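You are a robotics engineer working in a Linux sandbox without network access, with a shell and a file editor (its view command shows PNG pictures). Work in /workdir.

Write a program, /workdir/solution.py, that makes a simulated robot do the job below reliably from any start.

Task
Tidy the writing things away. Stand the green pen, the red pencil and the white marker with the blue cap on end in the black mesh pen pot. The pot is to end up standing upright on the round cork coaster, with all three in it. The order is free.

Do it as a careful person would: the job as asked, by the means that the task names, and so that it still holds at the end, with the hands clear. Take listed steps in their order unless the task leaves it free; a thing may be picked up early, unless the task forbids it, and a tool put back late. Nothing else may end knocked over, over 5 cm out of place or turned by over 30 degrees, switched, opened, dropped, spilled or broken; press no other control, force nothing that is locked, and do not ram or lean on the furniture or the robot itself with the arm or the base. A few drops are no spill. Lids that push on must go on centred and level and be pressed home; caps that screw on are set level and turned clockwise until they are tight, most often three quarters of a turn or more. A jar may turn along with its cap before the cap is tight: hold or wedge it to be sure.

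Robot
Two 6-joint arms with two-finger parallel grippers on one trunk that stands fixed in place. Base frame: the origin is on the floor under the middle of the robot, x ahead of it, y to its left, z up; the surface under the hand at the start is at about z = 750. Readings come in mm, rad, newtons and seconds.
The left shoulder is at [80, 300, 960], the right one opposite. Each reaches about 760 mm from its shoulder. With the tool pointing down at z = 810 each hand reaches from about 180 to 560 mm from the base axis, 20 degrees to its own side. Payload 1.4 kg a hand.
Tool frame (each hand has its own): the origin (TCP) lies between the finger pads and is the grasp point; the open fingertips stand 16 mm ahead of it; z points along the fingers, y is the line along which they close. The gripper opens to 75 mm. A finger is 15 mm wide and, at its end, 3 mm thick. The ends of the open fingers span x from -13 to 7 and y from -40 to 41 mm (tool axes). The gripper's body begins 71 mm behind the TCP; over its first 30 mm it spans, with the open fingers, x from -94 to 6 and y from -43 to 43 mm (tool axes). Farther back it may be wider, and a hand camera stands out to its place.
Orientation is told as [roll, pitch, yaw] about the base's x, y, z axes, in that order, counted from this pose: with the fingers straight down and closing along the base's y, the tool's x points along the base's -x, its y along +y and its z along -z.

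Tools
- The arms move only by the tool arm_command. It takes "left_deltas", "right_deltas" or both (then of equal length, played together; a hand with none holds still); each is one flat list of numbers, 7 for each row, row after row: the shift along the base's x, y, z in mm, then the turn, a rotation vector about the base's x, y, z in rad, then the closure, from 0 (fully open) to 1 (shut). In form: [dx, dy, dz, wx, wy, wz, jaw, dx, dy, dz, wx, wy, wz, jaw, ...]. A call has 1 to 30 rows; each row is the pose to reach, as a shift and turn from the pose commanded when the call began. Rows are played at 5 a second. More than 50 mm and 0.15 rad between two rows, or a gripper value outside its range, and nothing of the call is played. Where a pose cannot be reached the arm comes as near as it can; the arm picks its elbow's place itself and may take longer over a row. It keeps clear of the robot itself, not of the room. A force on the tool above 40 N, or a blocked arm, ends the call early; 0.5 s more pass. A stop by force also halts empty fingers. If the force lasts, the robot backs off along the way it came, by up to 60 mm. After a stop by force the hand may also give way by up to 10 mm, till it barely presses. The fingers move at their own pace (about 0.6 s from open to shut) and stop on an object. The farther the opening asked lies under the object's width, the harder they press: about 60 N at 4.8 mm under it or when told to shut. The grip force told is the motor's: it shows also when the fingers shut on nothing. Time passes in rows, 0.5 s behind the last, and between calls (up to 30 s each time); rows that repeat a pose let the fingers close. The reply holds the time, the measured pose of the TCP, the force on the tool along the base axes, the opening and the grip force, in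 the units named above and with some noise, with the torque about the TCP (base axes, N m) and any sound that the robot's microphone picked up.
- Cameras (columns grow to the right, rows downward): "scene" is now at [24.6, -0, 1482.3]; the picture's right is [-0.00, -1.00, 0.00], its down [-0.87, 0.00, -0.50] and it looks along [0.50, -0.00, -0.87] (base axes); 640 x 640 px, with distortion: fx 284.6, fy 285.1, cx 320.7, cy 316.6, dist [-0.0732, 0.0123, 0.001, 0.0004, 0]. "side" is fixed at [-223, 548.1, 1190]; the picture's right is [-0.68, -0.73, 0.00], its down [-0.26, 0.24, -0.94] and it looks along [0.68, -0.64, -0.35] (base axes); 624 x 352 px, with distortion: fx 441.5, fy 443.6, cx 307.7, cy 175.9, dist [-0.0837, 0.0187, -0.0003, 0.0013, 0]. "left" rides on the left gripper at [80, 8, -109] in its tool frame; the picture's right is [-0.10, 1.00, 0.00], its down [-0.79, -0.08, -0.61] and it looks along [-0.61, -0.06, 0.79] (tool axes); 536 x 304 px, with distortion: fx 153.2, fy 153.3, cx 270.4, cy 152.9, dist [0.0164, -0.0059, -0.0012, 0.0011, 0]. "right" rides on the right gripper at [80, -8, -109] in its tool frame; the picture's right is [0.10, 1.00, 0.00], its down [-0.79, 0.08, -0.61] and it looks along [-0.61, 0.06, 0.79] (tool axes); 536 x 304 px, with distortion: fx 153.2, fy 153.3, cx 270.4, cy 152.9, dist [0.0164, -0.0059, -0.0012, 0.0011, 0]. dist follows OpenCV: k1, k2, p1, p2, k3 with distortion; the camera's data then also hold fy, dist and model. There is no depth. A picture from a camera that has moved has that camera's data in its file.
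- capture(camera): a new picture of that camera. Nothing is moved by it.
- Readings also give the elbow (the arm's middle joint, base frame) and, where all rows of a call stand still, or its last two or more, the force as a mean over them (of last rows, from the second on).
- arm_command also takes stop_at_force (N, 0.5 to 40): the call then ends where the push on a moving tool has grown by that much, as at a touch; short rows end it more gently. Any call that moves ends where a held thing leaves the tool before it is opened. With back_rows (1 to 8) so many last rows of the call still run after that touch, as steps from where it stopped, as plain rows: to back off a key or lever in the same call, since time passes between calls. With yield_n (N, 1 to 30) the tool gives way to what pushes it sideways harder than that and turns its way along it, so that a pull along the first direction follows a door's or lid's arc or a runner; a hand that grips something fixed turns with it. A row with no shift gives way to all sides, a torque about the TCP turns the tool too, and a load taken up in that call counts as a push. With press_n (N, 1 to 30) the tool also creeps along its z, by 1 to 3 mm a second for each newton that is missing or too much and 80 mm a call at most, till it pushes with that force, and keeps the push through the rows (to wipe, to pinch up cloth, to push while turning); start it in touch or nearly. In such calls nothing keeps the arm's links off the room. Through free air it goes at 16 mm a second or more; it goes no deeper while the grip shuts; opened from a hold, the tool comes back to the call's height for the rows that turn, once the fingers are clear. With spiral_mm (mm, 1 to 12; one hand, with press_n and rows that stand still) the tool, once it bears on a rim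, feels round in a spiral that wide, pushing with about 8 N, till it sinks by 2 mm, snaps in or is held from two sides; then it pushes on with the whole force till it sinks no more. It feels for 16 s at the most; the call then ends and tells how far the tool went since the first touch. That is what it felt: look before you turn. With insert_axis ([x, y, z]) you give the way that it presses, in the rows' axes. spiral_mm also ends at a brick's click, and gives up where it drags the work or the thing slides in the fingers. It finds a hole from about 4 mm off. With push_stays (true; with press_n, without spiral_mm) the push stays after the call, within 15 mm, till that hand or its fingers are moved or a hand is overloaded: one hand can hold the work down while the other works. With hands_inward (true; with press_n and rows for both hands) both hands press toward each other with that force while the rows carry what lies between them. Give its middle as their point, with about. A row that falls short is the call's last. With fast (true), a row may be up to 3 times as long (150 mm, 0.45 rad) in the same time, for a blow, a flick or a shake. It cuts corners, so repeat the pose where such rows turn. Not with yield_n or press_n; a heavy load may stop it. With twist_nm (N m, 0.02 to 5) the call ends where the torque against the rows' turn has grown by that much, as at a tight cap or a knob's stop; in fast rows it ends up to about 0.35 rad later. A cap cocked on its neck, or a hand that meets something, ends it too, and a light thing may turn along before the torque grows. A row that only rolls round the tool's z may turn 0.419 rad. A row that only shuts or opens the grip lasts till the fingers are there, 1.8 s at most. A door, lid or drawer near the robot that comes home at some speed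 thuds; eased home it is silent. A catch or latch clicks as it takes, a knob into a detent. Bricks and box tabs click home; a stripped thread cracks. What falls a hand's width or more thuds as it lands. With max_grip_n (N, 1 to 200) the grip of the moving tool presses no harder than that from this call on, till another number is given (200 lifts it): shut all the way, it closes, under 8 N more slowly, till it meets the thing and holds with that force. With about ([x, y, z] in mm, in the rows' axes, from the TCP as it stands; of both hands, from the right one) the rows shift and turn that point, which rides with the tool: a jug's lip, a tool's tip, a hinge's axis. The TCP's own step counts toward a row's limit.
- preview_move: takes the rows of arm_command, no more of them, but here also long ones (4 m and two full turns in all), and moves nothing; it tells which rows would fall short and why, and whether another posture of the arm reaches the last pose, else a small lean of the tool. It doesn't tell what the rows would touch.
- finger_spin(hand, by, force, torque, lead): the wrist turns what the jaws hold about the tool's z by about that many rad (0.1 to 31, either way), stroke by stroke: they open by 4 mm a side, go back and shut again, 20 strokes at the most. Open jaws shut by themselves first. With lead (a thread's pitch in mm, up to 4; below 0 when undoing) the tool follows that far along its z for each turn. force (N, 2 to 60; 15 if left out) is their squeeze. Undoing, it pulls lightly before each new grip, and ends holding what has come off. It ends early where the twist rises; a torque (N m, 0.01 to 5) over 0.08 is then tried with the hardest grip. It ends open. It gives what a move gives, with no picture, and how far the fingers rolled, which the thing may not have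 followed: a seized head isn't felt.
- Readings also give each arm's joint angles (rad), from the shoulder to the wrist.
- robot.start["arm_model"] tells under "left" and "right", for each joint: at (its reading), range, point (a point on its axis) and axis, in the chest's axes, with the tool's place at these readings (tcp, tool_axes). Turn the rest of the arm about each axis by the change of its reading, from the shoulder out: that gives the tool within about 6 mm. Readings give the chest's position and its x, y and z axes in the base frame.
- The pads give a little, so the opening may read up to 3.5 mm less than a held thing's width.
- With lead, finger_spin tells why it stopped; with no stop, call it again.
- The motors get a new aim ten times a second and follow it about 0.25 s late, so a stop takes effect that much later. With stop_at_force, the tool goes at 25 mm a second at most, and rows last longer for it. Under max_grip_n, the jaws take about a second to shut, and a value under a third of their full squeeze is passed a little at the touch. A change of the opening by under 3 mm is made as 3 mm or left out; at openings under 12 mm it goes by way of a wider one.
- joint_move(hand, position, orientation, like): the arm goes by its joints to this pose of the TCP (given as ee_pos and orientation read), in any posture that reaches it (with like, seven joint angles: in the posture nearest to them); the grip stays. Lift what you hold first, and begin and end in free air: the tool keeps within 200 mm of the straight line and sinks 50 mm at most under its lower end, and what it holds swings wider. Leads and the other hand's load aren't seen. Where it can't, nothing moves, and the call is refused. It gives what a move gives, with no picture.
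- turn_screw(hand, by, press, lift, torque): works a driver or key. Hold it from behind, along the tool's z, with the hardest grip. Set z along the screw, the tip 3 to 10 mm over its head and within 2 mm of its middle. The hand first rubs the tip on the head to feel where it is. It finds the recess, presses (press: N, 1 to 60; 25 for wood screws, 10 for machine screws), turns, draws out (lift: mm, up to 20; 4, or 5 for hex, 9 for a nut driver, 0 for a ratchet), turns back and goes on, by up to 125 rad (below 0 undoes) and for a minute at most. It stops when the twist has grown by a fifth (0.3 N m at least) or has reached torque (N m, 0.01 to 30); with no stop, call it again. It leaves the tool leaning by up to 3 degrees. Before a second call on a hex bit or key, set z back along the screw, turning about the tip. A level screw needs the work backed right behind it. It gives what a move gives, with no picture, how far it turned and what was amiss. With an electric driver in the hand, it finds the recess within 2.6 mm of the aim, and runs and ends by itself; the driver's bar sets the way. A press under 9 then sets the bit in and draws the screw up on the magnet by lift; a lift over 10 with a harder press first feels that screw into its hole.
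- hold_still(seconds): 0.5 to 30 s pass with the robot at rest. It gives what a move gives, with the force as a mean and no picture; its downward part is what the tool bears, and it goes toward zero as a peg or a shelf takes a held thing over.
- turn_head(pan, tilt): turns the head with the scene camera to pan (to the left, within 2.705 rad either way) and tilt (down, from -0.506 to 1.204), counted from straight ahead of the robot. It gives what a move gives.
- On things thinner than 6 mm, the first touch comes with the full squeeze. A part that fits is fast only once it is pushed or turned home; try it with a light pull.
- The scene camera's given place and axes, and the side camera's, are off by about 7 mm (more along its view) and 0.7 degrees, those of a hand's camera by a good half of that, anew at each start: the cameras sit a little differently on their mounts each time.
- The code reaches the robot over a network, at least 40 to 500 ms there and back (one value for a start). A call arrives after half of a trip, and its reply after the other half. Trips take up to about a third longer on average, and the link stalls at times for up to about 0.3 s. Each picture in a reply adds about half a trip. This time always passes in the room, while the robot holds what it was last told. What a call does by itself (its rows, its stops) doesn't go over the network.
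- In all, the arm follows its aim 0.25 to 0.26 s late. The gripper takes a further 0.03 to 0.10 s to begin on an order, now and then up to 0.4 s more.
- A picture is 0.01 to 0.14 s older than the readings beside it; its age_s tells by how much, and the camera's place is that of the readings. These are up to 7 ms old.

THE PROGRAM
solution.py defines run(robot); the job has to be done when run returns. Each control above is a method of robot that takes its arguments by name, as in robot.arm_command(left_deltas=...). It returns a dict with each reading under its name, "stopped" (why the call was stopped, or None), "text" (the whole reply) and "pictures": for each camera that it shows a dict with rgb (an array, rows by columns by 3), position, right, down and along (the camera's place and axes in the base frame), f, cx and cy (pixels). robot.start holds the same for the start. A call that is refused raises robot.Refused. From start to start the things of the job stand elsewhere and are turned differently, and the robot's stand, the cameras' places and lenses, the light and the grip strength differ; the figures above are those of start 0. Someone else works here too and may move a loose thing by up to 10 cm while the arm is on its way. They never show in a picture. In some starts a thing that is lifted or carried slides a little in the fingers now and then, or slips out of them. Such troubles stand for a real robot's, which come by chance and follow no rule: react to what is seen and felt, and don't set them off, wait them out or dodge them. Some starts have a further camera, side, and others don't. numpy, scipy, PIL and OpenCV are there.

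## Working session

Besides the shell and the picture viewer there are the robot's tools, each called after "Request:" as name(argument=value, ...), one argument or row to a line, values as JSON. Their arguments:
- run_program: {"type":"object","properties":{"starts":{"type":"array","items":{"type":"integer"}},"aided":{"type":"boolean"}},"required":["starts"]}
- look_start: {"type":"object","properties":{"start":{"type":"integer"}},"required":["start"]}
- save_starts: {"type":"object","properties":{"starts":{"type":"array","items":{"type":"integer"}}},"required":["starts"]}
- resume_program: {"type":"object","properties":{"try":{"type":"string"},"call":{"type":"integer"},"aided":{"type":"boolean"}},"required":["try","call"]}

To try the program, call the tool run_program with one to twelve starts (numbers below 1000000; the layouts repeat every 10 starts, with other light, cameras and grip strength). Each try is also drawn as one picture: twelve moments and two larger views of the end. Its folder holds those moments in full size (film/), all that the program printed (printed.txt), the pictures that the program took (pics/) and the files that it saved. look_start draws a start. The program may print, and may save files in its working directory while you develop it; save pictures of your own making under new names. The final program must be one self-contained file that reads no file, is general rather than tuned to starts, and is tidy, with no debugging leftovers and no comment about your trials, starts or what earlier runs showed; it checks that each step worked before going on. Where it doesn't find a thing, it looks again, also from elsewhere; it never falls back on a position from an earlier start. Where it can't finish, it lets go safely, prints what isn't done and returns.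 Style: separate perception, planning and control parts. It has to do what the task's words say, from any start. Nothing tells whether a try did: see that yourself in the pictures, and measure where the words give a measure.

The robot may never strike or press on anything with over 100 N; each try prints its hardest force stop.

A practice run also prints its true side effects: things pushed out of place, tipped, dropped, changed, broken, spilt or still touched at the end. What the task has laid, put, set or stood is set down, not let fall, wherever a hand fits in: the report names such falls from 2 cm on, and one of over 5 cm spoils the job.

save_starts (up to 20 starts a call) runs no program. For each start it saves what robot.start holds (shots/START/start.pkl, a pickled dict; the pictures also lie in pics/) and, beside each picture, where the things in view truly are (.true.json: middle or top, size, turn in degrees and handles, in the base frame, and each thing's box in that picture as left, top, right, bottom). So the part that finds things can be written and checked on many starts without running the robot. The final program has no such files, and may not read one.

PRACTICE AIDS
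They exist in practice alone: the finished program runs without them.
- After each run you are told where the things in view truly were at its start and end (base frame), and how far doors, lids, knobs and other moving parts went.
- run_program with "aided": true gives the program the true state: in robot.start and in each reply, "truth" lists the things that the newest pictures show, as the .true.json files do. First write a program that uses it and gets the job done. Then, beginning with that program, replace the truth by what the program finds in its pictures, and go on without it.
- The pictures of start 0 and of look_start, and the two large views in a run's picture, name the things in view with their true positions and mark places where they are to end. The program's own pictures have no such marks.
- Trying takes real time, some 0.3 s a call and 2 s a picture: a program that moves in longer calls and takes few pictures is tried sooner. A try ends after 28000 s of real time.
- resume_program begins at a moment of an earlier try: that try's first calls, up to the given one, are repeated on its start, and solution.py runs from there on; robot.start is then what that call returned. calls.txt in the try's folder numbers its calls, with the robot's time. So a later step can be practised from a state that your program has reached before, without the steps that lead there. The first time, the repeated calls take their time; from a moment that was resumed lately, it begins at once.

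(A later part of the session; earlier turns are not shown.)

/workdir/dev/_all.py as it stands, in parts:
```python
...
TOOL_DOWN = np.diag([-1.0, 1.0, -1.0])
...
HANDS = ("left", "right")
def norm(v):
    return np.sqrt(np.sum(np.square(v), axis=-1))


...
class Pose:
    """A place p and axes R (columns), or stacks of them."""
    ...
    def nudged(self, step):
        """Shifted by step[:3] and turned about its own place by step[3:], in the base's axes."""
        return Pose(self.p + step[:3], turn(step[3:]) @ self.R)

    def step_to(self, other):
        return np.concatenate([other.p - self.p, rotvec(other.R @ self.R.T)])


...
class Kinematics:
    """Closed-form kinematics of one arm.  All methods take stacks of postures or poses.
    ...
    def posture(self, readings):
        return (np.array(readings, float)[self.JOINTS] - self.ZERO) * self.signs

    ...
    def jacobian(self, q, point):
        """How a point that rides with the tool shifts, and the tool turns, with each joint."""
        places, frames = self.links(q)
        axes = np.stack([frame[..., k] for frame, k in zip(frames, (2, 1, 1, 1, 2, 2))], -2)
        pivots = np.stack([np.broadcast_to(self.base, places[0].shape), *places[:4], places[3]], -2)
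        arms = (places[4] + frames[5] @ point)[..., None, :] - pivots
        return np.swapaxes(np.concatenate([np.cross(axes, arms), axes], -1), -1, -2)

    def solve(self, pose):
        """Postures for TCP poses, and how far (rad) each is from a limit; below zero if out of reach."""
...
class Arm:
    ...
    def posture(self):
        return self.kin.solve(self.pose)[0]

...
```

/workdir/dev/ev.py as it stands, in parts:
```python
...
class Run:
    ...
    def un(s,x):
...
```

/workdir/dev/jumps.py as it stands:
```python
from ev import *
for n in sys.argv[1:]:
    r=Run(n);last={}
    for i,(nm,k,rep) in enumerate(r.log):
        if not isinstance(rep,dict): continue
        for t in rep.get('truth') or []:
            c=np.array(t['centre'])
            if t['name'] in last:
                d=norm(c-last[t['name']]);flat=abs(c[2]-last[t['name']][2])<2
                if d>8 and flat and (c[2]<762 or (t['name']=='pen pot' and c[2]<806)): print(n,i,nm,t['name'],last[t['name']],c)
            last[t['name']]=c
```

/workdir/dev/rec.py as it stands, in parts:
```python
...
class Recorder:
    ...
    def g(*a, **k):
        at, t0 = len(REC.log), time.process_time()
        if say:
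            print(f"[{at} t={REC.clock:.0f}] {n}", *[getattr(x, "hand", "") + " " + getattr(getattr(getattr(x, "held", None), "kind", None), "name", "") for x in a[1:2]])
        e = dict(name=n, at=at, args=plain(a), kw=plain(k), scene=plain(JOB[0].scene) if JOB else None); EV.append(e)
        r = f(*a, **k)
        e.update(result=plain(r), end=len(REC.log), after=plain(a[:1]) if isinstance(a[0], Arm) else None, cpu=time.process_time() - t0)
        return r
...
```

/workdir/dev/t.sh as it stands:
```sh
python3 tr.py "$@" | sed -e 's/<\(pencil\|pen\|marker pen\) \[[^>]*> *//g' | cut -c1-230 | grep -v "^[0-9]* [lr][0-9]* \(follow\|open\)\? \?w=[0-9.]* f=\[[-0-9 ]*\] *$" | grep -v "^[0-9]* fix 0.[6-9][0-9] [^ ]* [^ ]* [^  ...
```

Request:
run_program(
  starts=[11,12,13,14,15,16,17,18],
  aided=true,
)

```text
start 11: the program ran to its end; ended at 309 s after 134 calls; force stops 0; side effects: none; picture: runs/008_start11/film.png
truly, at the start (base frame, mm): pencil middle [354.0, -206.0, 754.0], turned 10.0 degrees; pen pot middle [468.0, 88.0, 799.0], turned 165.0 degrees; pen middle [349.0, 159.0, 755.0], turned 177.0 degrees; marker pen middle [463.0, 297.0, 759.0], turned -15.0 degrees; coaster middle [446.0, -99.0, 753.0], turned -103.0 degrees; microfibre cloth middle [383.0, -382.0, 751.0], its own corners [[285.0, -298.0, 751.0], [298.0, -475.0, 751.0], [475.0, -463.0, 751.0], [462.0, -287.0, 751.0]], 100% lying open; forward arrow key middle [669.0, 329.0, 776.0], slid to -0.0 (shut 0.0, open 3.0); down arrow key middle [669.0, 348.0, 776.0], slid to -0.0 (shut 0.0, open 3.0); back arrow key middle [669.0, 367.0, 776.0], slid to -0.0 (shut 0.0, open 3.0); foam windscreen middle [660.0, 375.0, 1011.0], turned -88.0 degrees; microphone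 middle [687.0, 379.0, 953.0], turned to -0.0 degrees (shut 0.0, open -45.0); fn key middle [669.0, 396.0, 776.0], slid to -0.0 (shut 0.0, open 3.0); up arrow key middle [688.0, 348.0, 778.0], slid to -0.0 (shut 0.0, open 3.0); menu key middle [669.0, 420.0, 776.0], slid to -0.0 (shut 0.0, open 3.0); second shift key middle [688.0, 387.0, 778.0], slid to -0.0 (shut 0.0, open 3.0); second alt key middle [669.0, 444.0, 776.0], slid to -0.0 (shut 0.0, open 3.0)
truly, at the end (base frame, mm): pencil middle [460.0, -81.0, 835.0], turned 6.0 degrees; pen pot middle [446.0, -98.0, 805.0], turned 160.0 degrees; pen middle [452.0, -91.0, 819.0], turned 6.0 degrees; marker pen middle [447.0, -108.0, 822.0], turned 45.0 degrees; coaster middle [446.0, -99.0, 753.0], turned -103.0 degrees; microfibre cloth middle [383.0, -382.0, 751.0], its own corners [[285.0, -298.0, 751.0], [298.0, -475.0, 751.0], [475.0, -463.0, 751.0], [462.0, -287.0, 751.0]], 100% lying open; foam windscreen middle [660.0, 375.0, 1011.0], turned -88.0 degrees; microphone middle [687.0, 379.0, 953.0], turned to -0.0 degrees (shut 0.0, open -45.0); forward arrow key middle [669.0, 329.0, 776.0], slid to -0.0 (shut 0.0, open 3.0); down arrow key middle [669.0, 348.0, 776.0], slid to -0.0 (shut 0.0, open 3.0); back arrow key middle [669.0, 367.0, 776.0], slid to -0.0 (shut 0.0, open 3.0); fn key middle [669.0, 396.0, 776.0], slid to -0.0 (shut 0.0, open 3.0)
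truly, parts that move: forward arrow key slides from 0 (shut) to 3 (open) mm: -0 at the start, -0 to -0 on the way, -0 at the end; down arrow key slides from 0 (shut) to 3 (open) mm: -0 at the start, -0 to -0 on the way, -0 at the end; back arrow key slides from 0 (shut) to 3 (open) mm: -0 at the start, -0 to -0 on the way, -0 at the end; microphone turns from 0 (shut) to -45 (open) degrees: -0 at the start, -0 to -0 on the way, -0 at the end; fn key slides from 0 (shut) to 3 (open) mm: -0 at the start, -0 to -0 on the way, -0 at the end; up arrow key slides from 0 (shut) to 3 (open) mm: -0 at the start, -0 to -0 on the way, -0 at the end; menu key slides from 0 (shut) to 3 (open) mm: -0 at the start, -0 to -0 on the way, -0 at the end; second shift key slides from 0 (shut) to 3 (open) mm: -0 at the start, -0 to -0 on the way, -0 at the end
[10 t=9] pot_rod left marker
[40 t=83] pot_rod right pen
[70 t=160] pot_rod right pencil
[98 t=227] carry_pot left 
Done: all three stand in the pot, and the pot on the coaster.
calls 135 clock 307.3 cpu 67

start 12: the program ran to its end; ended at 359 s after 158 calls; force stops 0; side effects: none; picture: runs/008_start12/film.png
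truly, at the start (base frame, mm): pencil middle [453.0, -184.0, 754.0], turned -37.0 degrees; pen pot middle [479.0, -2.0, 799.0], turned -164.0 degrees; pen middle [479.0, 299.0, 755.0], turned -90.0 degrees; marker pen middle [560.0, 225.0, 759.0], turned 107.0 degrees; coaster middle [613.0, -177.0, 753.0], turned 147.0 degrees; microfibre cloth middle [533.0, -432.0, 751.0], its own corners [[435.0, -348.0, 751.0], [448.0, -525.0, 751.0], [625.0, -513.0, 751.0], [612.0, -337.0, 751.0]], 100% lying open; foam windscreen middle [810.0, 325.0, 1011.0], turned -88.0 degrees; down arrow key middle [819.0, 298.0, 776.0], slid to -0.0 (shut 0.0, open 3.0); back arrow key middle [819.0, 317.0, 776.0], slid to -0.0 (shut 0.0, open 3.0); forward arrow key middle [819.0, 279.0, 776.0], slid to -0.0 (shut 0.0, open 3.0); fn key middle [819.0, 346.0, 776.0], slid to -0.0 (shut 0.0, open 3.0); menu key middle [819.0, 370.0, 776.0], slid to -0.0 (shut 0.0, open 3.0); second alt key middle [819.0, 394.0, 776.0], slid to -0.0 (shut 0.0, open 3.0); microphone middle [837.0, 329.0, 953.0], turned to -0.0 degrees (shut 0.0, open -45.0)
truly, at the end (base frame, mm): pencil middle [611.0, -156.0, 833.0], turned 52.0 degrees; pen pot middle [611.0, -176.0, 805.0], turned -151.0 degrees; pen middle [614.0, -198.0, 825.0], turned 156.0 degrees; marker pen middle [619.0, -176.0, 822.0], turned -42.0 degrees; coaster middle [614.0, -177.0, 753.0], turned 147.0 degrees; microfibre cloth middle [533.0, -432.0, 751.0], its own corners [[435.0, -348.0, 751.0], [448.0, -525.0, 751.0], [625.0, -513.0, 751.0], [612.0, -337.0, 751.0]], 100% lying open
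truly, parts that move: down arrow key slides from 0 (shut) to 3 (open) mm: -0 at the start, -0 to -0 on the way, -0 at the end; back arrow key slides from 0 (shut) to 3 (open) mm: -0 at the start, -0 to -0 on the way, -0 at the end; forward arrow key slides from 0 (shut) to 3 (open) mm: -0 at the start, -0 to -0 on the way, -0 at the end; fn key slides from 0 (shut) to 3 (open) mm: -0 at the start, -0 to -0 on the way, -0 at the end; menu key slides from 0 (shut) to 3 (open) mm: -0 at the start, -0 to -0 on the way, -0 at the end; second alt key slides from 0 (shut) to 3 (open) mm: -0 at the start, -0 to -0 on the way, -0 at the end; microphone turns from 0 (shut) to -45 (open) degrees: -0 at the start, -0 to -0 on the way, -0 at the end; up arrow key slides from 0 (shut) to 3 (open) mm: -0 at the start, -0 to -0 on the way, -0 at the end
[12 t=12] pot_rod left marker
[41 t=84] pot_rod left pen
[75 t=163] pot_rod right pencil
Trying again: the right arm was stopped: stopped in row 8 (right hand): the held thing left the tool; the commanded pose is now the measured one
[95 t=210] pot_rod right pencil
[123 t=279] carry_pot right 
Done: all three stand in the pot, and the pot on the coaster.
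calls 159 clock 356.1 cpu 76

start 13: the program ran to its end; ended at 397 s after 162 calls; force stops 0; side effects: none; picture: runs/008_start13/film.png
truly, at the start (base frame, mm): pencil middle [572.0, -168.0, 754.0], turned -80.0 degrees; pen pot middle [430.0, -10.0, 799.0], turned -120.0 degrees; pen middle [359.0, 126.0, 755.0], turned 103.0 degrees; marker pen middle [444.0, 219.0, 759.0], turned -60.0 degrees; coaster middle [522.0, 95.0, 753.0], turned 150.0 degrees; forward arrow key middle [453.0, 423.0, 776.0], slid to -0.0 (shut 0.0, open 3.0); down arrow key middle [439.0, 436.0, 776.0], slid to -0.0 (shut 0.0, open 3.0); microphone middle [430.0, 471.0, 953.0], turned to -0.0 degrees (shut 0.0, open -45.0); back arrow key middle [426.0, 450.0, 776.0], slid to -0.0 (shut 0.0, open 3.0); up arrow key middle [453.0, 450.0, 778.0], slid to -0.0 (shut 0.0, open 3.0); foam windscreen middle [414.0, 449.0, 1011.0], turned -43.0 degrees; fn key middle [405.0, 470.0, 776.0], slid to -0.0 (shut 0.0, open 3.0); second shift key middle [425.0, 477.0, 778.0], slid to -0.0 (shut 0.0, open 3.0); menu key middle [388.0, 487.0, 776.0], slid to -0.0 (shut 0.0, open 3.0); pgdn key middle [495.0, 466.0, 781.0], slid to -0.0 (shut 0.0, open 3.0); enter key middle [442.0, 487.0, 780.0], slid to -0.0 (shut 0.0, open 3.0)
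truly, at the end (base frame, mm): pencil middle [538.0, 79.0, 833.0], turned -82.0 degrees; pen pot middle [525.0, 93.0, 805.0], turned -105.0 degrees; pen middle [513.0, 89.0, 819.0], turned -105.0 degrees; marker pen middle [525.0, 77.0, 825.0], turned 103.0 degrees; coaster middle [522.0, 95.0, 753.0], turned 150.0 degrees; foam windscreen middle [414.0, 449.0, 1011.0], turned -43.0 degrees; microphone middle [430.0, 471.0, 953.0], turned to -0.0 degrees (shut 0.0, open -45.0); back arrow key middle [426.0, 450.0, 776.0], slid to -0.0 (shut 0.0, open 3.0); down arrow key middle [439.0, 436.0, 776.0], slid to -0.0 (shut 0.0, open 3.0); forward arrow key middle [453.0, 423.0, 776.0], slid to -0.0 (shut 0.0, open 3.0); fn key middle [405.0, 470.0, 776.0], slid to -0.0 (shut 0.0, open 3.0); menu key middle [388.0, 487.0, 776.0], slid to -0.0 (shut 0.0, open 3.0); second alt key middle [371.0, 504.0, 776.0], slid to -0.0 (shut 0.0, open 3.0); up arrow key middle [453.0, 450.0, 778.0], slid to -0.0 (shut 0.0, open 3.0); second shift key middle [425.0, 477.0, 778.0], slid to -0.0 (shut 0.0, open 3.0); slash key middle [400.0, 502.0, 778.0], slid to -0.0 (shut 0.0, open 3.0)
truly, parts that move: forward arrow key slides from 0 (shut) to 3 (open) mm: -0 at the start, -0 to -0 on the way, -0 at the end; down arrow key slides from 0 (shut) to 3 (open) mm: -0 at the start, -0 to -0 on the way, -0 at the end; microphone turns from 0 (shut) to -45 (open) degrees: -0 at the start, -0 to -0 on the way, -0 at the end; back arrow key slides from 0 (shut) to 3 (open) mm: -0 at the start, -0 to -0 on the way, -0 at the end; up arrow key slides from 0 (shut) to 3 (open) mm: -0 at the start, -0 to -0 on the way, -0 at the end; fn key slides from 0 (shut) to 3 (open) mm: -0 at the start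, -0 to -0 on the way, -0 at the end; second shift key slides from 0 (shut) to 3 (open) mm: -0 at the start, -0 to -0 on the way, -0 at the end; menu key slides from 0 (shut) to 3 (open) mm: -0 at the start, -0 to -0 on the way, -0 at the end
[10 t=10] pot_rod left marker
Trying again: the marker is not where it was
[20 t=42] pot_rod left marker
[48 t=117] pot_rod left pen
[77 t=190] shift_rod right pencil
[86 t=219] lay right pencil
[98 t=246] pot_rod left pencil
[126 t=317] carry_pot left 
Done: all three stand in the pot, and the pot on the coaster.
calls 163 clock 394.8 cpu 83

start 14: the program ran to its end; ended at 321 s after 146 calls; force stops 0; side effects: none; picture: runs/008_start14/film.png
truly, at the start (base frame, mm): pencil middle [445.0, -219.0, 754.0], turned -100.0 degrees; pen pot middle [396.0, -29.0, 799.0], turned 74.0 degrees; pen middle [525.0, 224.0, 755.0], turned 11.0 degrees; marker pen middle [520.0, 56.0, 759.0], turned 52.0 degrees; coaster middle [539.0, -157.0, 753.0], turned 8.0 degrees; microfibre cloth middle [483.0, -432.0, 751.0], its own corners [[385.0, -348.0, 751.0], [398.0, -525.0, 751.0], [575.0, -513.0, 751.0], [562.0, -337.0, 751.0]], 100% lying open; foam windscreen middle [760.0, 325.0, 1011.0], turned -88.0 degrees; down arrow key middle [769.0, 298.0, 776.0], slid to -0.0 (shut 0.0, open 3.0); back arrow key middle [769.0, 317.0, 776.0], slid to -0.0 (shut 0.0, open 3.0); forward arrow key middle [769.0, 279.0, 776.0], slid to -0.0 (shut 0.0, open 3.0); fn key middle [769.0, 346.0, 776.0], slid to -0.0 (shut 0.0, open 3.0); menu key middle [769.0, 370.0, 776.0], slid to -0.0 (shut 0.0, open 3.0); microphone middle [787.0, 329.0, 953.0], turned to -0.0 degrees (shut 0.0, open -45.0); second alt key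 middle [769.0, 394.0, 776.0], slid to -0.0 (shut 0.0, open 3.0); up arrow key middle [788.0, 298.0, 778.0], slid to -0.0 (shut 0.0, open 3.0); second shift key middle [788.0, 337.0, 778.0], slid to -0.0 (shut 0.0, open 3.0)
truly, at the end (base frame, mm): pencil middle [556.0, -135.0, 835.0], turned 5.0 degrees; pen pot middle [542.0, -153.0, 805.0], turned 86.0 degrees; pen middle [557.0, -161.0, 820.0], turned 81.0 degrees; marker pen middle [541.0, -159.0, 821.0], turned -99.0 degrees; coaster middle [540.0, -157.0, 753.0], turned 8.0 degrees; microfibre cloth middle [483.0, -432.0, 751.0], its own corners [[385.0, -348.0, 751.0], [398.0, -525.0, 751.0], [575.0, -513.0, 751.0], [562.0, -337.0, 751.0]], 100% lying open
truly, parts that move: down arrow key slides from 0 (shut) to 3 (open) mm: -0 at the start, -0 to -0 on the way, -0 at the end; back arrow key slides from 0 (shut) to 3 (open) mm: -0 at the start, -0 to -0 on the way, -0 at the end; forward arrow key slides from 0 (shut) to 3 (open) mm: -0 at the start, -0 to -0 on the way, -0 at the end; fn key slides from 0 (shut) to 3 (open) mm: -0 at the start, -0 to -0 on the way, -0 at the end; menu key slides from 0 (shut) to 3 (open) mm: -0 at the start, -0 to -0 on the way, -0 at the end; microphone turns from 0 (shut) to -45 (open) degrees: -0 at the start, -0 to -0 on the way, -0 at the end; second alt key slides from 0 (shut) to 3 (open) mm: -0 at the start, -0 to -0 on the way, -0 at the end; up arrow key slides from 0 (shut) to 3 (open) mm: -0 at the start, -0 to -0 on the way, -0 at the end
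[12 t=12] pot_rod left marker
[41 t=80] pot_rod left pen
[68 t=140] pot_rod right pencil
[99 t=212] carry_pot right 
Done: all three stand in the pot, and the pot on the coaster.
calls 147 clock 321.3 cpu 77

start 15: the program ran to its end; ended at 364 s after 199 calls; force stops 0; side effects: none; picture: runs/008_start15/film.png
truly, at the start (base frame, mm): pencil middle [314.0, -138.0, 754.0], turned -45.0 degrees; pen pot middle [401.0, 81.0, 799.0], turned -15.0 degrees; pen middle [304.0, 140.0, 755.0], turned -99.0 degrees; marker pen middle [494.0, 133.0, 759.0], turned -82.0 degrees; coaster middle [465.0, -193.0, 753.0], turned -156.0 degrees; microfibre cloth middle [383.0, -432.0, 751.0], its own corners [[285.0, -348.0, 751.0], [298.0, -525.0, 751.0], [475.0, -513.0, 751.0], [462.0, -337.0, 751.0]], 100% lying open; down arrow key middle [669.0, 298.0, 776.0], slid to -0.0 (shut 0.0, open 3.0); foam windscreen middle [660.0, 325.0, 1011.0], turned -88.0 degrees; back arrow key middle [669.0, 317.0, 776.0], slid to -0.0 (shut 0.0, open 3.0); forward arrow key middle [669.0, 279.0, 776.0], slid to -0.0 (shut 0.0, open 3.0); fn key middle [669.0, 346.0, 776.0], slid to -0.0 (shut 0.0, open 3.0); microphone middle [687.0, 329.0, 953.0], turned to -0.0 degrees (shut 0.0, open -45.0); menu key middle [669.0, 370.0, 776.0], slid to -0.0 (shut 0.0, open 3.0); second alt key middle [669.0, 394.0, 776.0], slid to -0.0 (shut 0.0, open 3.0); up arrow key middle [688.0, 298.0, 778.0], slid to -0.0 (shut 0.0, open 3.0); second shift key middle [688.0, 337.0, 778.0], slid to -0.0 (shut 0.0, open 3.0)
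truly, at the end (base frame, mm): pencil middle [455.0, -179.0, 832.0], turned -10.0 degrees; pen pot middle [469.0, -191.0, 805.0], turned 9.0 degrees; pen middle [470.0, -207.0, 821.0], turned 166.0 degrees; marker pen middle [474.0, -194.0, 822.0], turned 167.0 degrees; coaster middle [466.0, -193.0, 753.0], turned -156.0 degrees; microfibre cloth middle [383.0, -432.0, 751.0], its own corners [[285.0, -348.0, 751.0], [298.0, -525.0, 751.0], [475.0, -513.0, 751.0], [462.0, -337.0, 751.0]], 100% lying open; foam windscreen middle [660.0, 325.0, 1011.0], turned -88.0 degrees; microphone middle [687.0, 329.0, 953.0], turned to -0.0 degrees (shut 0.0, open -45.0); back arrow key middle [669.0, 317.0, 776.0], slid to -0.0 (shut 0.0, open 3.0); fn key middle [669.0, 346.0, 776.0], slid to -0.0 (shut 0.0, open 3.0); menu key middle [669.0, 370.0, 776.0], slid to -0.0 (shut 0.0, open 3.0); second alt key middle [669.0, 394.0, 776.0], slid to -0.0 (shut 0.0, open 3.0); second shift key middle [688.0, 337.0, 778.0], slid to -0.0 (shut 0.0, open 3.0)
truly, parts that move: down arrow key slides from 0 (shut) to 3 (open) mm: -0 at the start, -0 to -0 on the way, -0 at the end; back arrow key slides from 0 (shut) to 3 (open) mm: -0 at the start, -0 to -0 on the way, -0 at the end; forward arrow key slides from 0 (shut) to 3 (open) mm: -0 at the start, -0 to -0 on the way, -0 at the end; fn key slides from 0 (shut) to 3 (open) mm: -0 at the start, -0 to -0 on the way, -0 at the end; microphone turns from 0 (shut) to -45 (open) degrees: -0 at the start, -0 to -0 on the way, -0 at the end; menu key slides from 0 (shut) to 3 (open) mm: -0 at the start, -0 to -0 on the way, -0 at the end; second alt key slides from 0 (shut) to 3 (open) mm: -0 at the start, -0 to -0 on the way, -0 at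 the end; up arrow key slides from 0 (shut) to 3 (open) mm: -0 at the start, -0 to -0 on the way, -0 at the end
[10 t=7] pot_rod left marker
Trying again: the left arm was stopped: stopped in row 7 (left hand): the held thing left the tool; the commanded pose is now the measured one
[28 t=48] pot_rod left marker
[55 t=107] pot_rod left pen
[84 t=167] pot_rod right pencil
[114 t=232] carry_pot right 
[157 t=299] carry_pot right 
Done: all three stand in the pot, and the pot on the coaster.
calls 200 clock 362.5 cpu 98

start 16: the program ran to its end; ended at 322 s after 149 calls; force stops 0; side effects: none; picture: runs/008_start16/film.png
truly, at the start (base frame, mm): pencil middle [422.0, -128.0, 754.0], turned 54.0 degrees; pen pot middle [421.0, 54.0, 799.0], turned 165.0 degrees; pen middle [438.0, 150.0, 755.0], turned -10.0 degrees; marker pen middle [572.0, 325.0, 759.0], turned -20.0 degrees; coaster middle [575.0, -150.0, 753.0], turned 39.0 degrees; microfibre cloth middle [483.0, -432.0, 751.0], its own corners [[385.0, -348.0, 751.0], [398.0, -525.0, 751.0], [575.0, -513.0, 751.0], [562.0, -337.0, 751.0]], 100% lying open; foam windscreen middle [760.0, 325.0, 1011.0], turned -88.0 degrees; down arrow key middle [769.0, 298.0, 776.0], slid to -0.0 (shut 0.0, open 3.0); back arrow key middle [769.0, 317.0, 776.0], slid to -0.0 (shut 0.0, open 3.0); forward arrow key middle [769.0, 279.0, 776.0], slid to -0.0 (shut 0.0, open 3.0); fn key middle [769.0, 346.0, 776.0], slid to -0.0 (shut 0.0, open 3.0); menu key middle [769.0, 370.0, 776.0], slid to -0.0 (shut 0.0, open 3.0); microphone middle [787.0, 329.0, 953.0], turned to -0.0 degrees (shut 0.0, open -45.0); second alt key middle [769.0, 394.0, 776.0], slid to -0.0 (shut 0.0, open 3.0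); up arrow key middle [788.0, 298.0, 778.0], slid to -0.0 (shut 0.0, open 3.0); second shift key middle [788.0, 337.0, 778.0], slid to -0.0 (shut 0.0, open 3.0)
truly, at the end (base frame, mm): pencil middle [591.0, -142.0, 833.0], turned 52.0 degrees; pen pot middle [574.0, -149.0, 805.0], turned 179.0 degrees; pen middle [577.0, -137.0, 819.0], turned -45.0 degrees; marker pen middle [573.0, -155.0, 821.0], turned 95.0 degrees; coaster middle [576.0, -150.0, 753.0], turned 39.0 degrees; microfibre cloth middle [483.0, -432.0, 751.0], its own corners [[385.0, -348.0, 751.0], [398.0, -525.0, 751.0], [575.0, -513.0, 751.0], [562.0, -337.0, 751.0]], 100% lying open
truly, parts that move: down arrow key slides from 0 (shut) to 3 (open) mm: -0 at the start, -0 to -0 on the way, -0 at the end; back arrow key slides from 0 (shut) to 3 (open) mm: -0 at the start, -0 to -0 on the way, -0 at the end; forward arrow key slides from 0 (shut) to 3 (open) mm: -0 at the start, -0 to -0 on the way, -0 at the end; fn key slides from 0 (shut) to 3 (open) mm: -0 at the start, -0 to -0 on the way, -0 at the end; menu key slides from 0 (shut) to 3 (open) mm: -0 at the start, -0 to -0 on the way, -0 at the end; microphone turns from 0 (shut) to -45 (open) degrees: -0 at the start, -0 to -0 on the way, -0 at the end; second alt key slides from 0 (shut) to 3 (open) mm: -0 at the start, -0 to -0 on the way, -0 at the end; up arrow key slides from 0 (shut) to 3 (open) mm: -0 at the start, -0 to -0 on the way, -0 at the end
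[10 t=8] pot_rod left marker
[39 t=67] pot_rod right pen
[68 t=133] pot_rod right pencil
[97 t=195] carry_pot right 
Done: all three stand in the pot, and the pot on the coaster.
calls 150 clock 322.0 cpu 85

start 17: the program ran to its end; ended at 258 s after 137 calls; force stops 0; side effects: none; picture: runs/008_start17/film.png
truly, at the start (base frame, mm): pencil middle [344.0, -162.0, 754.0], turned 105.0 degrees; pen pot middle [302.0, 82.0, 799.0], turned -92.0 degrees; pen middle [306.0, 224.0, 755.0], turned -108.0 degrees; marker pen middle [424.0, 330.0, 759.0], turned 31.0 degrees; coaster middle [464.0, -116.0, 753.0], turned -31.0 degrees; microfibre cloth middle [383.0, -382.0, 751.0], its own corners [[285.0, -298.0, 751.0], [298.0, -475.0, 751.0], [475.0, -463.0, 751.0], [462.0, -287.0, 751.0]], 100% lying open; forward arrow key middle [669.0, 329.0, 776.0], slid to -0.0 (shut 0.0, open 3.0); down arrow key middle [669.0, 348.0, 776.0], slid to -0.0 (shut 0.0, open 3.0); back arrow key middle [669.0, 367.0, 776.0], slid to -0.0 (shut 0.0, open 3.0); foam windscreen middle [660.0, 375.0, 1011.0], turned -88.0 degrees; microphone middle [687.0, 379.0, 953.0], turned to -0.0 degrees (shut 0.0, open -45.0); fn key middle [669.0, 396.0, 776.0], slid to -0.0 (shut 0.0, open 3.0); up arrow key middle [688.0, 348.0, 778.0], slid to -0.0 (shut 0.0, open 3.0); menu key middle [669.0, 420.0, 776.0], slid to -0.0 (shut 0.0, open 3.0); second shift key middle [688.0, 387.0, 778.0], slid to -0.0 (shut 0.0, open 3.0); second alt key middle [669.0, 444.0, 776.0], slid to -0.0 (shut 0.0, open 3.0)
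truly, at the end (base frame, mm): pencil middle [446.0, -112.0, 833.0], turned -147.0 degrees; pen pot middle [465.0, -112.0, 805.0], turned -12.0 degrees; pen middle [468.0, -127.0, 820.0], turned 174.0 degrees; marker pen middle [476.0, -112.0, 823.0], turned -178.0 degrees; coaster middle [464.0, -116.0, 753.0], turned -31.0 degrees; microfibre cloth middle [383.0, -382.0, 751.0], its own corners [[285.0, -298.0, 751.0], [298.0, -475.0, 751.0], [475.0, -463.0, 751.0], [462.0, -287.0, 751.0]], 100% lying open; foam windscreen middle [660.0, 375.0, 1011.0], turned -88.0 degrees; microphone middle [687.0, 379.0, 953.0], turned to -0.0 degrees (shut 0.0, open -45.0); forward arrow key middle [669.0, 329.0, 776.0], slid to -0.0 (shut 0.0, open 3.0); down arrow key middle [669.0, 348.0, 776.0], slid to -0.0 (shut 0.0, open 3.0); back arrow key middle [669.0, 367.0, 776.0], slid to -0.0 (shut 0.0, open 3.0); fn key middle [669.0, 396.0, 776.0], slid to -0.0 (shut 0.0, open 3.0)
truly, parts that move: forward arrow key slides from 0 (shut) to 3 (open) mm: -0 at the start, -0 to -0 on the way, -0 at the end; down arrow key slides from 0 (shut) to 3 (open) mm: -0 at the start, -0 to -0 on the way, -0 at the end; back arrow key slides from 0 (shut) to 3 (open) mm: -0 at the start, -0 to -0 on the way, -0 at the end; microphone turns from 0 (shut) to -45 (open) degrees: -0 at the start, -0 to -0 on the way, -0 at the end; fn key slides from 0 (shut) to 3 (open) mm: -0 at the start, -0 to -0 on the way, -0 at the end; up arrow key slides from 0 (shut) to 3 (open) mm: -0 at the start, -0 to -0 on the way, -0 at the end; menu key slides from 0 (shut) to 3 (open) mm: -0 at the start, -0 to -0 on the way, -0 at the end; second shift key slides from 0 (shut) to 3 (open) mm: -0 at the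 start, -0 to -0 on the way, -0 at the end
[10 t=7] pot_rod left marker
[36 t=62] pot_rod left pen
[63 t=122] pot_rod right pencil
[90 t=183] carry_pot left 
Done: all three stand in the pot, and the pot on the coaster.
calls 138 clock 256.7 cpu 70

start 18: the program ran to its end; ended at 300 s after 143 calls; force stops 0; side effects: none; picture: runs/008_start18/film.png
truly, at the start (base frame, mm): pencil middle [350.0, -97.0, 754.0], turned -44.0 degrees; pen pot middle [321.0, 65.0, 799.0], turned 18.0 degrees; pen middle [269.0, 218.0, 755.0], turned 98.0 degrees; marker pen middle [420.0, 222.0, 759.0], turned -51.0 degrees; coaster middle [474.0, 48.0, 753.0], turned -102.0 degrees; microfibre cloth middle [383.0, -382.0, 751.0], its own corners [[285.0, -298.0, 751.0], [298.0, -475.0, 751.0], [475.0, -463.0, 751.0], [462.0, -287.0, 751.0]], 100% lying open; forward arrow key middle [669.0, 329.0, 776.0], slid to -0.0 (shut 0.0, open 3.0); down arrow key middle [669.0, 348.0, 776.0], slid to -0.0 (shut 0.0, open 3.0); foam windscreen middle [660.0, 375.0, 1011.0], turned -88.0 degrees; back arrow key middle [669.0, 367.0, 776.0], slid to -0.0 (shut 0.0, open 3.0); microphone middle [687.0, 379.0, 953.0], turned to -0.0 degrees (shut 0.0, open -45.0); fn key middle [669.0, 396.0, 776.0], slid to -0.0 (shut 0.0, open 3.0); up arrow key middle [688.0, 348.0, 778.0], slid to -0.0 (shut 0.0, open 3.0); menu key middle [669.0, 420.0, 776.0], slid to -0.0 (shut 0.0, open 3.0); second shift key middle [688.0, 387.0, 778.0], slid to -0.0 (shut 0.0, open 3.0); second alt key middle [669.0, 444.0, 776.0], slid to -0.0 (shut 0.0, open 3.0)
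truly, at the end (base frame, mm): pencil middle [489.0, 60.0, 834.0], turned 66.0 degrees; pen pot middle [469.0, 52.0, 805.0], turned 33.0 degrees; pen middle [466.0, 41.0, 820.0], turned -42.0 degrees; marker pen middle [475.0, 63.0, 823.0], turned -109.0 degrees; coaster middle [474.0, 48.0, 753.0], turned -103.0 degrees; microfibre cloth middle [383.0, -382.0, 751.0], its own corners [[285.0, -298.0, 751.0], [298.0, -475.0, 751.0], [475.0, -463.0, 751.0], [462.0, -287.0, 751.0]], 100% lying open; foam windscreen middle [660.0, 375.0, 1011.0], turned -88.0 degrees; microphone middle [687.0, 379.0, 953.0], turned to -0.0 degrees (shut 0.0, open -45.0); forward arrow key middle [669.0, 329.0, 776.0], slid to -0.0 (shut 0.0, open 3.0); down arrow key middle [669.0, 348.0, 776.0], slid to -0.0 (shut 0.0, open 3.0); back arrow key middle [669.0, 367.0, 776.0], slid to -0.0 (shut 0.0, open 3.0); fn key middle [669.0, 396.0, 776.0], slid to -0.0 (shut 0.0, open 3.0)
truly, parts that move: forward arrow key slides from 0 (shut) to 3 (open) mm: -0 at the start, -0 to -0 on the way, -0 at the end; down arrow key slides from 0 (shut) to 3 (open) mm: -0 at the start, -0 to -0 on the way, -0 at the end; back arrow key slides from 0 (shut) to 3 (open) mm: -0 at the start, -0 to -0 on the way, -0 at the end; microphone turns from 0 (shut) to -45 (open) degrees: -0 at the start, -0 to -0 on the way, -0 at the end; fn key slides from 0 (shut) to 3 (open) mm: -0 at the start, -0 to -0 on the way, -0 at the end; up arrow key slides from 0 (shut) to 3 (open) mm: -0 at the start, -0 to -0 on the way, -0 at the end; menu key slides from 0 (shut) to 3 (open) mm: -0 at the start, -0 to -0 on the way, -0 at the end; second shift key slides from 0 (shut) to 3 (open) mm: -0 at the start, -0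 to -0 on the way, -0 at the end
[12 t=12] pot_rod left marker
[41 t=81] pot_rod left pen
[69 t=152] pot_rod right pencil
[97 t=217] carry_pot right 
Done: all three stand in the pot, and the pot on the coaster.
calls 144 clock 297.6 cpu 70
```

```bash
cd /workdir/dev && python3 jumps.py 8_11 8_12 8_13 8_14 8_15 8_16 8_17 8_18; python3 tr.py 7_4 22 35 | cut -c1-260; echo; python3 tr.py 7_6 50 76 | cut -c1-260; echo;  python3 tr.py 7_9 98 108 | cut -c1-260
```

```text
8_13 11 arm_command marker pen [444. 219. 759.] [363. 220. 760.]
8_13 92 arm_command pencil [302. 129. 754.] [294. 119. 754.]
8_15 129 arm_command pen pot [399.  83. 801.] [392.  74. 801.]
22 l21 follow w=19.2 f=[-2 -0 -1]  <marker pen [526 37 916] y-5 t43>
23 l20 w=19.2 f=[4 -3 -0]  <marker pen [408 -79 928] y-81 t66>
25 fix 0.82 [-0.6 -4.5 -1.7][-0.3 0.0 -0.2] 
26 l3 pot[-6 -0 0] held:marker[-6 -1 -1](79) slide miss[-1.9 -0.2 -1.8][0.0 0.2 -0.4] w=19.2 f=[0 1 -4]  <marker pen [401 -87 932] y-82 t66>
27 l15 slide miss[-1.5 0.3 4.5][-0.2 -0.1 -0.3] w=19.2 f=[-0 -1 1]  <marker pen [395 -40 832] y-83 t66>
29 fix 0.83 [-0.6 -1.9 -0.7][0.1 -0.1 0.0] 
30 l11 pot[-6 -1 0] held:marker[-6 0 -2](46) touch_down w=19.2 f=[-0 -1 4]  <marker pen [394 -34 819] y-88 t67>
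31 l4 open w=32.5 f=[1 -1 1]  <marker pen [395 -39 817] y-86 t62>
32 l8 slide miss[-0.8 4.3 -10.8][0.9 1.3 1.1] w=32.5 f=[1 -2 -2]  <pen pot [399 -20 799] y80 t0> <marker pen [401 -29 817] y-76 t62>
33 l25 follow w=32.5 f=[0 -0 -1] 
34 l4 open w=74.9 f=[0 -1 -2] 
35 r11 follow w=74.9 f=[4 -0 1] 

50 l6 slide miss[-8.2 4.7 -10.2][0.7 2.2 0.1] w=8.0 f=[5 -3 -1]  <pen [417 157 778] y-10 t6>
51 l26 follow w=0.0 f=[0 1 -0] stopped in row 11 (left hand): the held thing left the tool; the commanded pose is now the measured one <pen [437 100 755] y-17 t179>
52 l4 open w=24.0 f=[-1 1 -1] 
53 l14 follow w=24.0 f=[4 1 1] 
54 l4 open w=74.8 f=[3 0 1] 
55 r13 follow w=75.0 f=[5 -0 3] 
57 coaster[-3 2 0] 
58 fix 0.81 [-0.2 0.4 -0.7][-0.0 -0.1 0.0] 
59 l16 fix 0.80 [0.1 -0.0 0.3][0.0 0.1 -0.0] coaster[-4 3 0] pot[-4 2 0] coaster[-5 3 0] pot[-4 2 0] potted:marker[-5 1 0](147) lying:pen[-6 0 0](53) lying:pencil[-4 2 0](270) pot_rod follow w=74.8 f=[-9 -2 2] 
60 r22 follow w=33.8 f=[-5 -3 -2] 
61 r22 w=33.8 f=[-2 -4 2] 
63 fix 0.79 [-1.9 2.1 -3.7][-1.4 -1.2 0.1] 
64 r7 lying:pen[-5 1 0](44) slide miss[0.8 0.7 1.6][-0.0 -0.2 0.2] w=33.8 f=[-3 -5 0] 
66 r3 fix 0.77 [-1.1 -1.7 -2.1][0.4 -0.8 0.1] lying:pen[-5 0 0](68) slide miss[1.3 -0.7 0.6][0.2 0.2 0.2] w=33.8 f=[-3 -6 1] 
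67 r11 touch_down w=34.0 f=[-4 -7 6] 
68 r7 grip w=11.2 f=[-2 1 5] 
69 r7 slide miss[-0.2 -3.5 -16.2][-0.7 0.8 -0.2] w=11.2 f=[3 5 -2]  <pen pot [413 32 799] y172 t0> <pen [424 76 777] y-18 t180> <marker pen [418 18 819] y88 t67>
70 r21 follow w=11.3 f=[-1 -0 -4]  <pen [439 77 941] y-57 t135>
71 r20 w=11.2 f=[6 8 1]  <pen [436 84 940] y-149 t103>
73 fix 0.83 [2.7 3.2 -1.1][0.4 0.2 0.0] 
74 r3 pot[-4 0 0] potted:marker[-5 -1 -1](107) held:pen[-4 1 -1](53) follow w=11.2 f=[3 5 1]  <pen [428 58 945] y-148 t101>
76 fix 0.82 [0.7 0.8 -0.3][0.0 0.0 -0.1] 

99 fix 0.88 [-0.6 -0.4 0.0][0.1 0.1 0.0] 
100 fix 0.87 [0.8 0.7 0.6][-0.0 0.2 -0.0] 
101 r2 pot[1 7 0] potted:marker[0 9 -1](91) potted:pen[0 5 1](102) potted:pencil[0 7 0](301) slide miss[-0.0 -1.0 -2.1][-0.3 0.0 -0.1] w=22.1 f=[-7 -5 -2] 
102 r6 slide miss[1.4 1.6 1.2][-0.0 -0.3 -0.1] w=22.1 f=[-10 -8 -1] 
103 r7 grip w=5.9 f=[-5 -4 -0]  <pencil [528 74 828] y-131 t60> <pen pot [529 53 800] y20 t2> <pen [531 37 819] y146 t67> <marker pen [536 54 818] y-38 t61>
104 r4 slide miss[2.5 1.2 0.9][0.2 -0.3 -0.1] w=5.9 f=[-6 -6 -4]  <pencil [522 71 834] y-131 t58> <pen pot [523 50 807] y20 t2> <pen [526 34 826] y150 t66> <marker pen [531 51 824] y-35 t61>
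105 r3 follow w=5.9 f=[6 5 -0]  <pencil [529 77 847] y-131 t60> <pen pot [530 56 819] y20 t2> <pen [533 40 838] y146 t68> <marker pen [537 57 836] y-39 t61>
107 fix 0.89 [-2.6 0.8 -0.3][0.0 0.1 0.1] 
108 fix 0.88 [0.5 -0.2 0.4][0.0 0.1 -0.1] 
```

```bash
cd /workdir/dev && cat > lead.py <<'EOF'
from ev import *
out={}
for n in sys.argv[1:]:
    r=Run(n);es=[e for e in r.ev if e['name'] in('touch_down','grip','open','slide')]
    for i,e in enumerate(es):
        if e['name']=='touch_down' and i+2<len(es) and es[i+2]['name']=='slide' and es[i+2].get('after') and e.get('after'):
            a0=r.un(e['args'])[0];a1=r.un(e['after'])[0];a2=r.un(es[i+1]['after'])[0];a3=r.un(es[i+2]['after'])[0];g=r.un(es[i+2]['args'][1])
            typ='pick' if es[i+1]['name']=='grip' else 'ins' if a0['held'] else 'pot'
            reach=norm(a1['pose'].p[:2]-[80,300 if a1['hand']=='left' else -300])
            out.setdefault(typ,[]).append([reach,a1['pose'].p[2]-a0['pose'].p[2],a2['pose'].p[2]-a1['pose'].p[2],*(a3['pose'].p-g.p)])
for t,v in out.items():
    v=np.array(v);print(t,len(v),'reach, crept, sank, miss xyz');print(v.mean(0),v.std(0),v.min(0),v.max(0),sep='\n');print('slope',np.polyfit(v[:,0],v[:,5],1),np.corrcoef(v[:,0],v[:,5])[0,1],np.corrcoef(v[:,1],v[:,5])[0,1])
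EOF
python3 lead.py 7_4 7_6 7_7 7_8 7_9 7_10 8_11 8_12 8_13 8_14 8_15 8_16 8_17 8_18; python3 - <<'EOF'
from ev import *
r=Run('7_4')
print(r.log[30][2]['text'])
EOF
sh t.sh 8_15 114 200
```

```text
pick 46 reach, crept, sank, miss xyz
[367.26  -0.91   0.24  -1.8    0.07  -5.92]
[90.3   0.93  0.59  2.77  3.46  7.68]
[188.27  -4.03  -1.1   -8.23  -8.28 -37.86]
[556.47   0.22   2.75   8.18  19.34   2.89]
slope [-0.07 20.67] -0.8514795742263106 0.3274852111837701
ins 43 reach, crept, sank, miss xyz
[447.04 -11.35  -6.37  -2.34   0.67 -10.3 ]
[78.48  2.95  3.3   1.57  3.22  4.56]
[295.91 -16.69 -16.21  -4.93  -7.02 -24.78]
[648.09  -1.19   0.65   1.73   5.09   0.44]
slope [-0.05 11.68] -0.8459475284622637 0.26204743662733204
pot 17 reach, crept, sank, miss xyz
[481.15  -4.42  -2.33   0.24  -0.54  -3.66]
[53.44  1.78  1.52  1.31  0.87  1.94]
[352.76  -7.95  -5.41  -1.74  -1.77  -6.99]
[589.2   -0.47   0.17   3.37   1.71   1.26]
slope [-0.02  6.22] -0.5660878237957091 0.6999615868167324
clock: 61.9
left_ee_pos: [394.2, -51.5, 876.7]
left_orientation: [1.415, -1.494, -2.976]
left_ft_force: [-0.3, -1.4, 4.0]
left_mean force: [-0.65, -0.84, 4.85]
left_torque: [0.08, 0.19, -0.03]
left_gripper_width: 19.2
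left_finger_force: 29.1
left_joint angles: [0.515, 0.745, 0.0, 2.208, -1.36, 0.525, -0.096]
left_elbow: [232.9, 201.9, 1154.2]
right_ee_pos: [483.4, -198.9, 913.4]
right_orientation: [0.405, -0.235, 0.246]
right_ft_force: [-3.2, -1.3, -0.9]
right_mean force: [-4.02, -0.37, -0.65]
right_torque: [0.01, -0.05, 0.05]
right_gripper_width: 74.9
right_finger_force: 0.0
right_joint angles: [0.087, 0.672, 0.0, 1.222, 1.082, 1.134, -0.171]
right_elbow: [244.0, -283.9, 1166.9]
left joints allow a turn about the tool's z of: [1.222, -2.094]
chest position: [0.1, 0.2, 959.8]
chest axes: [[1.0, 0.0, 0.0], [0.0, 1.0, 0.0], [0.0, 0.0, 1.0]]
head pan, tilt: [0.0, 1.051]
114 r22 fix 0.84 [-0.0 -0.2 0.3][-0.0 -0.0 0.0] coaster[-2 4 0] pot[-5 1 0] coaster[-2 3 0] pot[-5 1 0] potted:marker[-5 1 -0](141) potted:pen[-5 -1 2](99) potted:pencil[-6 2 1](123) carry_pot follow w=22.2 f=[-4 -4 -0] 
118 r6 pot[-5 1 0] potted:marker[-6 -0 -0](118) potted:pen[-4 -1 1](54) potted:pencil[-5 1 0](109) slide miss[0.3 2.2 -0.8][0.0 -0.3 -0.0] w=22.2 f=[-0 -3 0] 
122 r2 pot[-5 2 0] potted:marker[-5 -1 -1](106) potted:pen[-4 -1 2](44) potted:pencil[-5 1 0](95) slide miss[-0.9 -1.3 -0.5][-0.4 0.4 0.3] w=22.2 f=[-4 -4 -1] 
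125 r6 slide miss[-2.0 0.1 -1.7][-0.1 0.0 0.2] w=22.2 f=[-3 -4 2] 
128 r7 grip w=6.2 f=[0 -0 2]  <pen pot [399 83 801] y-10 t2> 
129 r4 slide miss[0.8 0.7 1.8][-0.2 0.1 -0.2] w=6.2 f=[0 -1 -4]  <pen pot [392 74 801] y-10 t2> 
130 r3 follow w=6.2 f=[2 1 -3]  <pen pot [399 83 819] y-10 t2> 
134 r21 carried_pot[-3 2 2] coaster[-2 4 0] slide miss[-1.4 2.6 5.4][0.6 0.4 -0.2] w=5.9 f=[6 3 -3]  <pen pot [438 -80 823] y-8 t6> 
138 r15 carried_pot[-0 6 2] coaster[-1 3 0] slide miss[-2.7 2.5 7.2][1.1 0.0 0.2] w=5.9 f=[-5 1 -1]  <pen pot [461 -193 828] y-8 t7> 
142 r3 carried_pot[-0 7 3] coaster[-3 4 0] slide miss[0.0 0.7 -0.3][-0.2 0.2 0.2] w=5.9 f=[1 -0 2]  <pen pot [458 -194 819] y-8 t6> 
143 r2 follow w=5.9 f=[-4 0 -1]  <pen pot [455 -197 815] y-8 t5> 
144 r2 follow w=5.9 f=[-4 0 -4]  <pen pot [460 -196 818] y-8 t6> 
148 r3 carried_pot[-0 6 1] coaster[-3 4 0] slide miss[2.0 -0.5 0.8][-0.1 -0.5 0.2] w=5.9 f=[0 0 0]  <pen pot [461 -196 810] y-8 t6> 
149 r11 touch_down w=5.9 f=[-1 -0 4]  <pen pot [460 -196 808] y-8 t6> 
150 r4 open w=15.9 f=[0 -0 2]  <pen pot [459 -197 805] y-4 t0> 
151 r10 slide miss[1.2 0.1 1.3][-0.0 -0.5 0.3] w=15.9 f=[0 1 -2] 
155 coaster[-1 4 0] 
157 l15 fix 0.87 [0.1 0.4 -0.1][-0.0 0.0 0.0] coaster[-1 3 0] pot[-4 3 0] coaster[-2 5 0] pot[-4 3 0] potted:marker[-5 3 -1](225) potted:pen[-4 1 2](74) potted:pencil[-5 4 -0](56) carry_pot follow w=75.0 f=[-8 2 1] 
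162 r6 pot[-3 2 0] potted:marker[-3 -0 -2](245) potted:pen[-5 3 3](20) potted:pencil[-5 4 1](100) slide miss[2.7 -0.9 1.6][0.1 -0.8 -0.9] w=21.6 f=[-3 -1 2] 
166 r2 pot[-3 2 0] potted:marker[-3 -1 -2](234) potted:pen[-4 2 3](24) potted:pencil[-5 3 0](100) slide miss[1.6 -1.0 -0.9][0.0 -0.1 0.2] w=21.6 f=[0 0 1] 
167 r6 slide miss[1.7 -1.7 -1.0][0.2 -0.1 0.4] w=21.6 f=[-1 1 2] 
168 r7 grip w=5.6 f=[-4 -2 1]  <pen pot [466 -202 807] y9 t3> 
169 r4 slide miss[0.2 0.2 -0.5][-0.1 0.3 -0.0] w=5.6 f=[1 -0 -4]  <pen pot [462 -203 816] y9 t4> 
170 r3 follow w=5.6 f=[1 -0 -5]  <pen pot [466 -202 823] y9 t3> 
174 r3 carried_pot[-5 0 2] coaster[-2 2 0] slide miss[-2.3 0.1 -2.3][-0.4 0.6 0.1] w=5.6 f=[-4 -2 -2]  <pen pot [471 -191 826] y9 t2> 
175 r2 follow w=5.6 f=[1 0 -0]  <pen pot [467 -194 819] y9 t3> 
180 r2 carried_pot[-6 0 1] coaster[-3 3 0] slide miss[-3.6 0.2 -3.4][-0.3 0.8 0.2] w=5.6 f=[2 1 -0]  <pen pot [468 -190 818] y9 t3> 
182 r2 follow w=5.6 f=[9 4 -2]  <pen pot [463 -191 815] y9 t4> 
183  <pen pot [462 -192 814] y9 t4>
186 r2 carried_pot[-5 0 2] coaster[-3 3 0] slide miss[0.1 -0.5 -0.1][0.1 0.0 0.3] w=5.6 f=[-3 -1 -3]  <pen pot [467 -190 819] y9 t3> 
190 r3 carried_pot[-5 -0 1] coaster[-3 3 0] slide miss[0.6 1.4 2.6][0.3 -0.5 -0.0] w=5.6 f=[0 -0 0]  <pen pot [468 -190 812] y9 t2> 
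191 r11 touch_down w=5.6 f=[0 1 4]  <pen pot [469 -190 806] y9 t2> 
193 r10 slide miss[-1.7 -1.4 -5.0][-0.8 0.7 0.1] w=15.6 f=[1 -0 -3] 
198 coaster[-1 4 0] 
```

```bash
cd /workdir/dev && cat > stiff.py <<'EOF'
from ev import *
X=[];Y=[];I=[]
for ri,n in enumerate(sys.argv[1:]):
    r=Run(n);st=r.log[0][2]
    for h in HANDS:
        kin=Kinematics(st['arm_model'][h],st['chest position'])
        rd=lambda rep:Pose(np.array(rep[h+'_ee_pos'],float),Rotation.from_euler('xyz',rep[h+'_orientation']).as_matrix()@TOOL_DOWN)
        cmd=rd(st)
        for nm,k,rep in r.log[1:]:
            if nm!='arm_command' or h+'_deltas' not in k: continue
            if 'press_n' in k or rep['stopped']: break
            cmd=cmd.nudged(np.array(k[h+'_deltas'][-7:-1]))
            q=kin.posture(rep[h+'_joint angles']);J=kin.jacobian(q,np.zeros(3))
            lead=np.linalg.solve(J,rd(rep).step_to(cmd))
            w=np.r_[rep[h+'_ft_force'],1000*np.array(rep[h+'_torque'])]
            X.append(-J.T@w/1000);Y.append(lead*1000);I.append(ri*2+(h=='right'))
X,Y,I=map(np.array,(X,Y,I));print(len(X))
for j in range(6):
    p=np.polyfit(X[:,j],Y[:,j],1);res=Y[:,j]-np.polyval(p,X[:,j])
    print(j,'mrad/Nm',p,'res',res.std(),'sd lead',Y[:,j].std(),'sd tau',X[:,j].std(), 'per run',np.percentile([np.polyfit(X[I==i,j],Y[I==i,j],1)[0] for i in set(I) if (I==i).sum()>5],[10,50,90]))
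EOF
python3 stiff.py 7_4 7_6 7_7 7_8 7_9 7_10 8_11 8_12 8_13 8_14 8_15 8_16 8_17 8_18
```

```text
221
0 mrad/Nm [-2.   -0.21] res 5.35624381636434 sd lead 5.426239398266723 sd tau 0.43375347328769753 per run [-7.84 -4.27  3.63]
1 mrad/Nm [0.96 8.53] res 38.69484435359441 sd lead 38.69960184191946 sd tau 0.6317620651242545 per run [-11.25  -4.21   4.89]
2 mrad/Nm [4.22 2.08] res 13.715730151683127 sd lead 14.891452893743825 sd tau 1.3738595625179355 per run [1.79 4.96 7.71]
3 mrad/Nm [ 1.36 -6.45] res 48.16094890811936 sd lead 48.18001384936591 sd tau 0.993100000529741 per run [-1.35  1.41  4.98]
4 mrad/Nm [7.06 0.76] res 9.951277055193172 sd lead 10.010667444559378 sd tau 0.15421816416022383 per run [-21.45   7.98  33.94]
5 mrad/Nm [15.19  0.25] res 7.196667727741958 sd lead 7.583976816885367 sd tau 0.15747862517765365 per run [-0.62 21.42 48.57]
```

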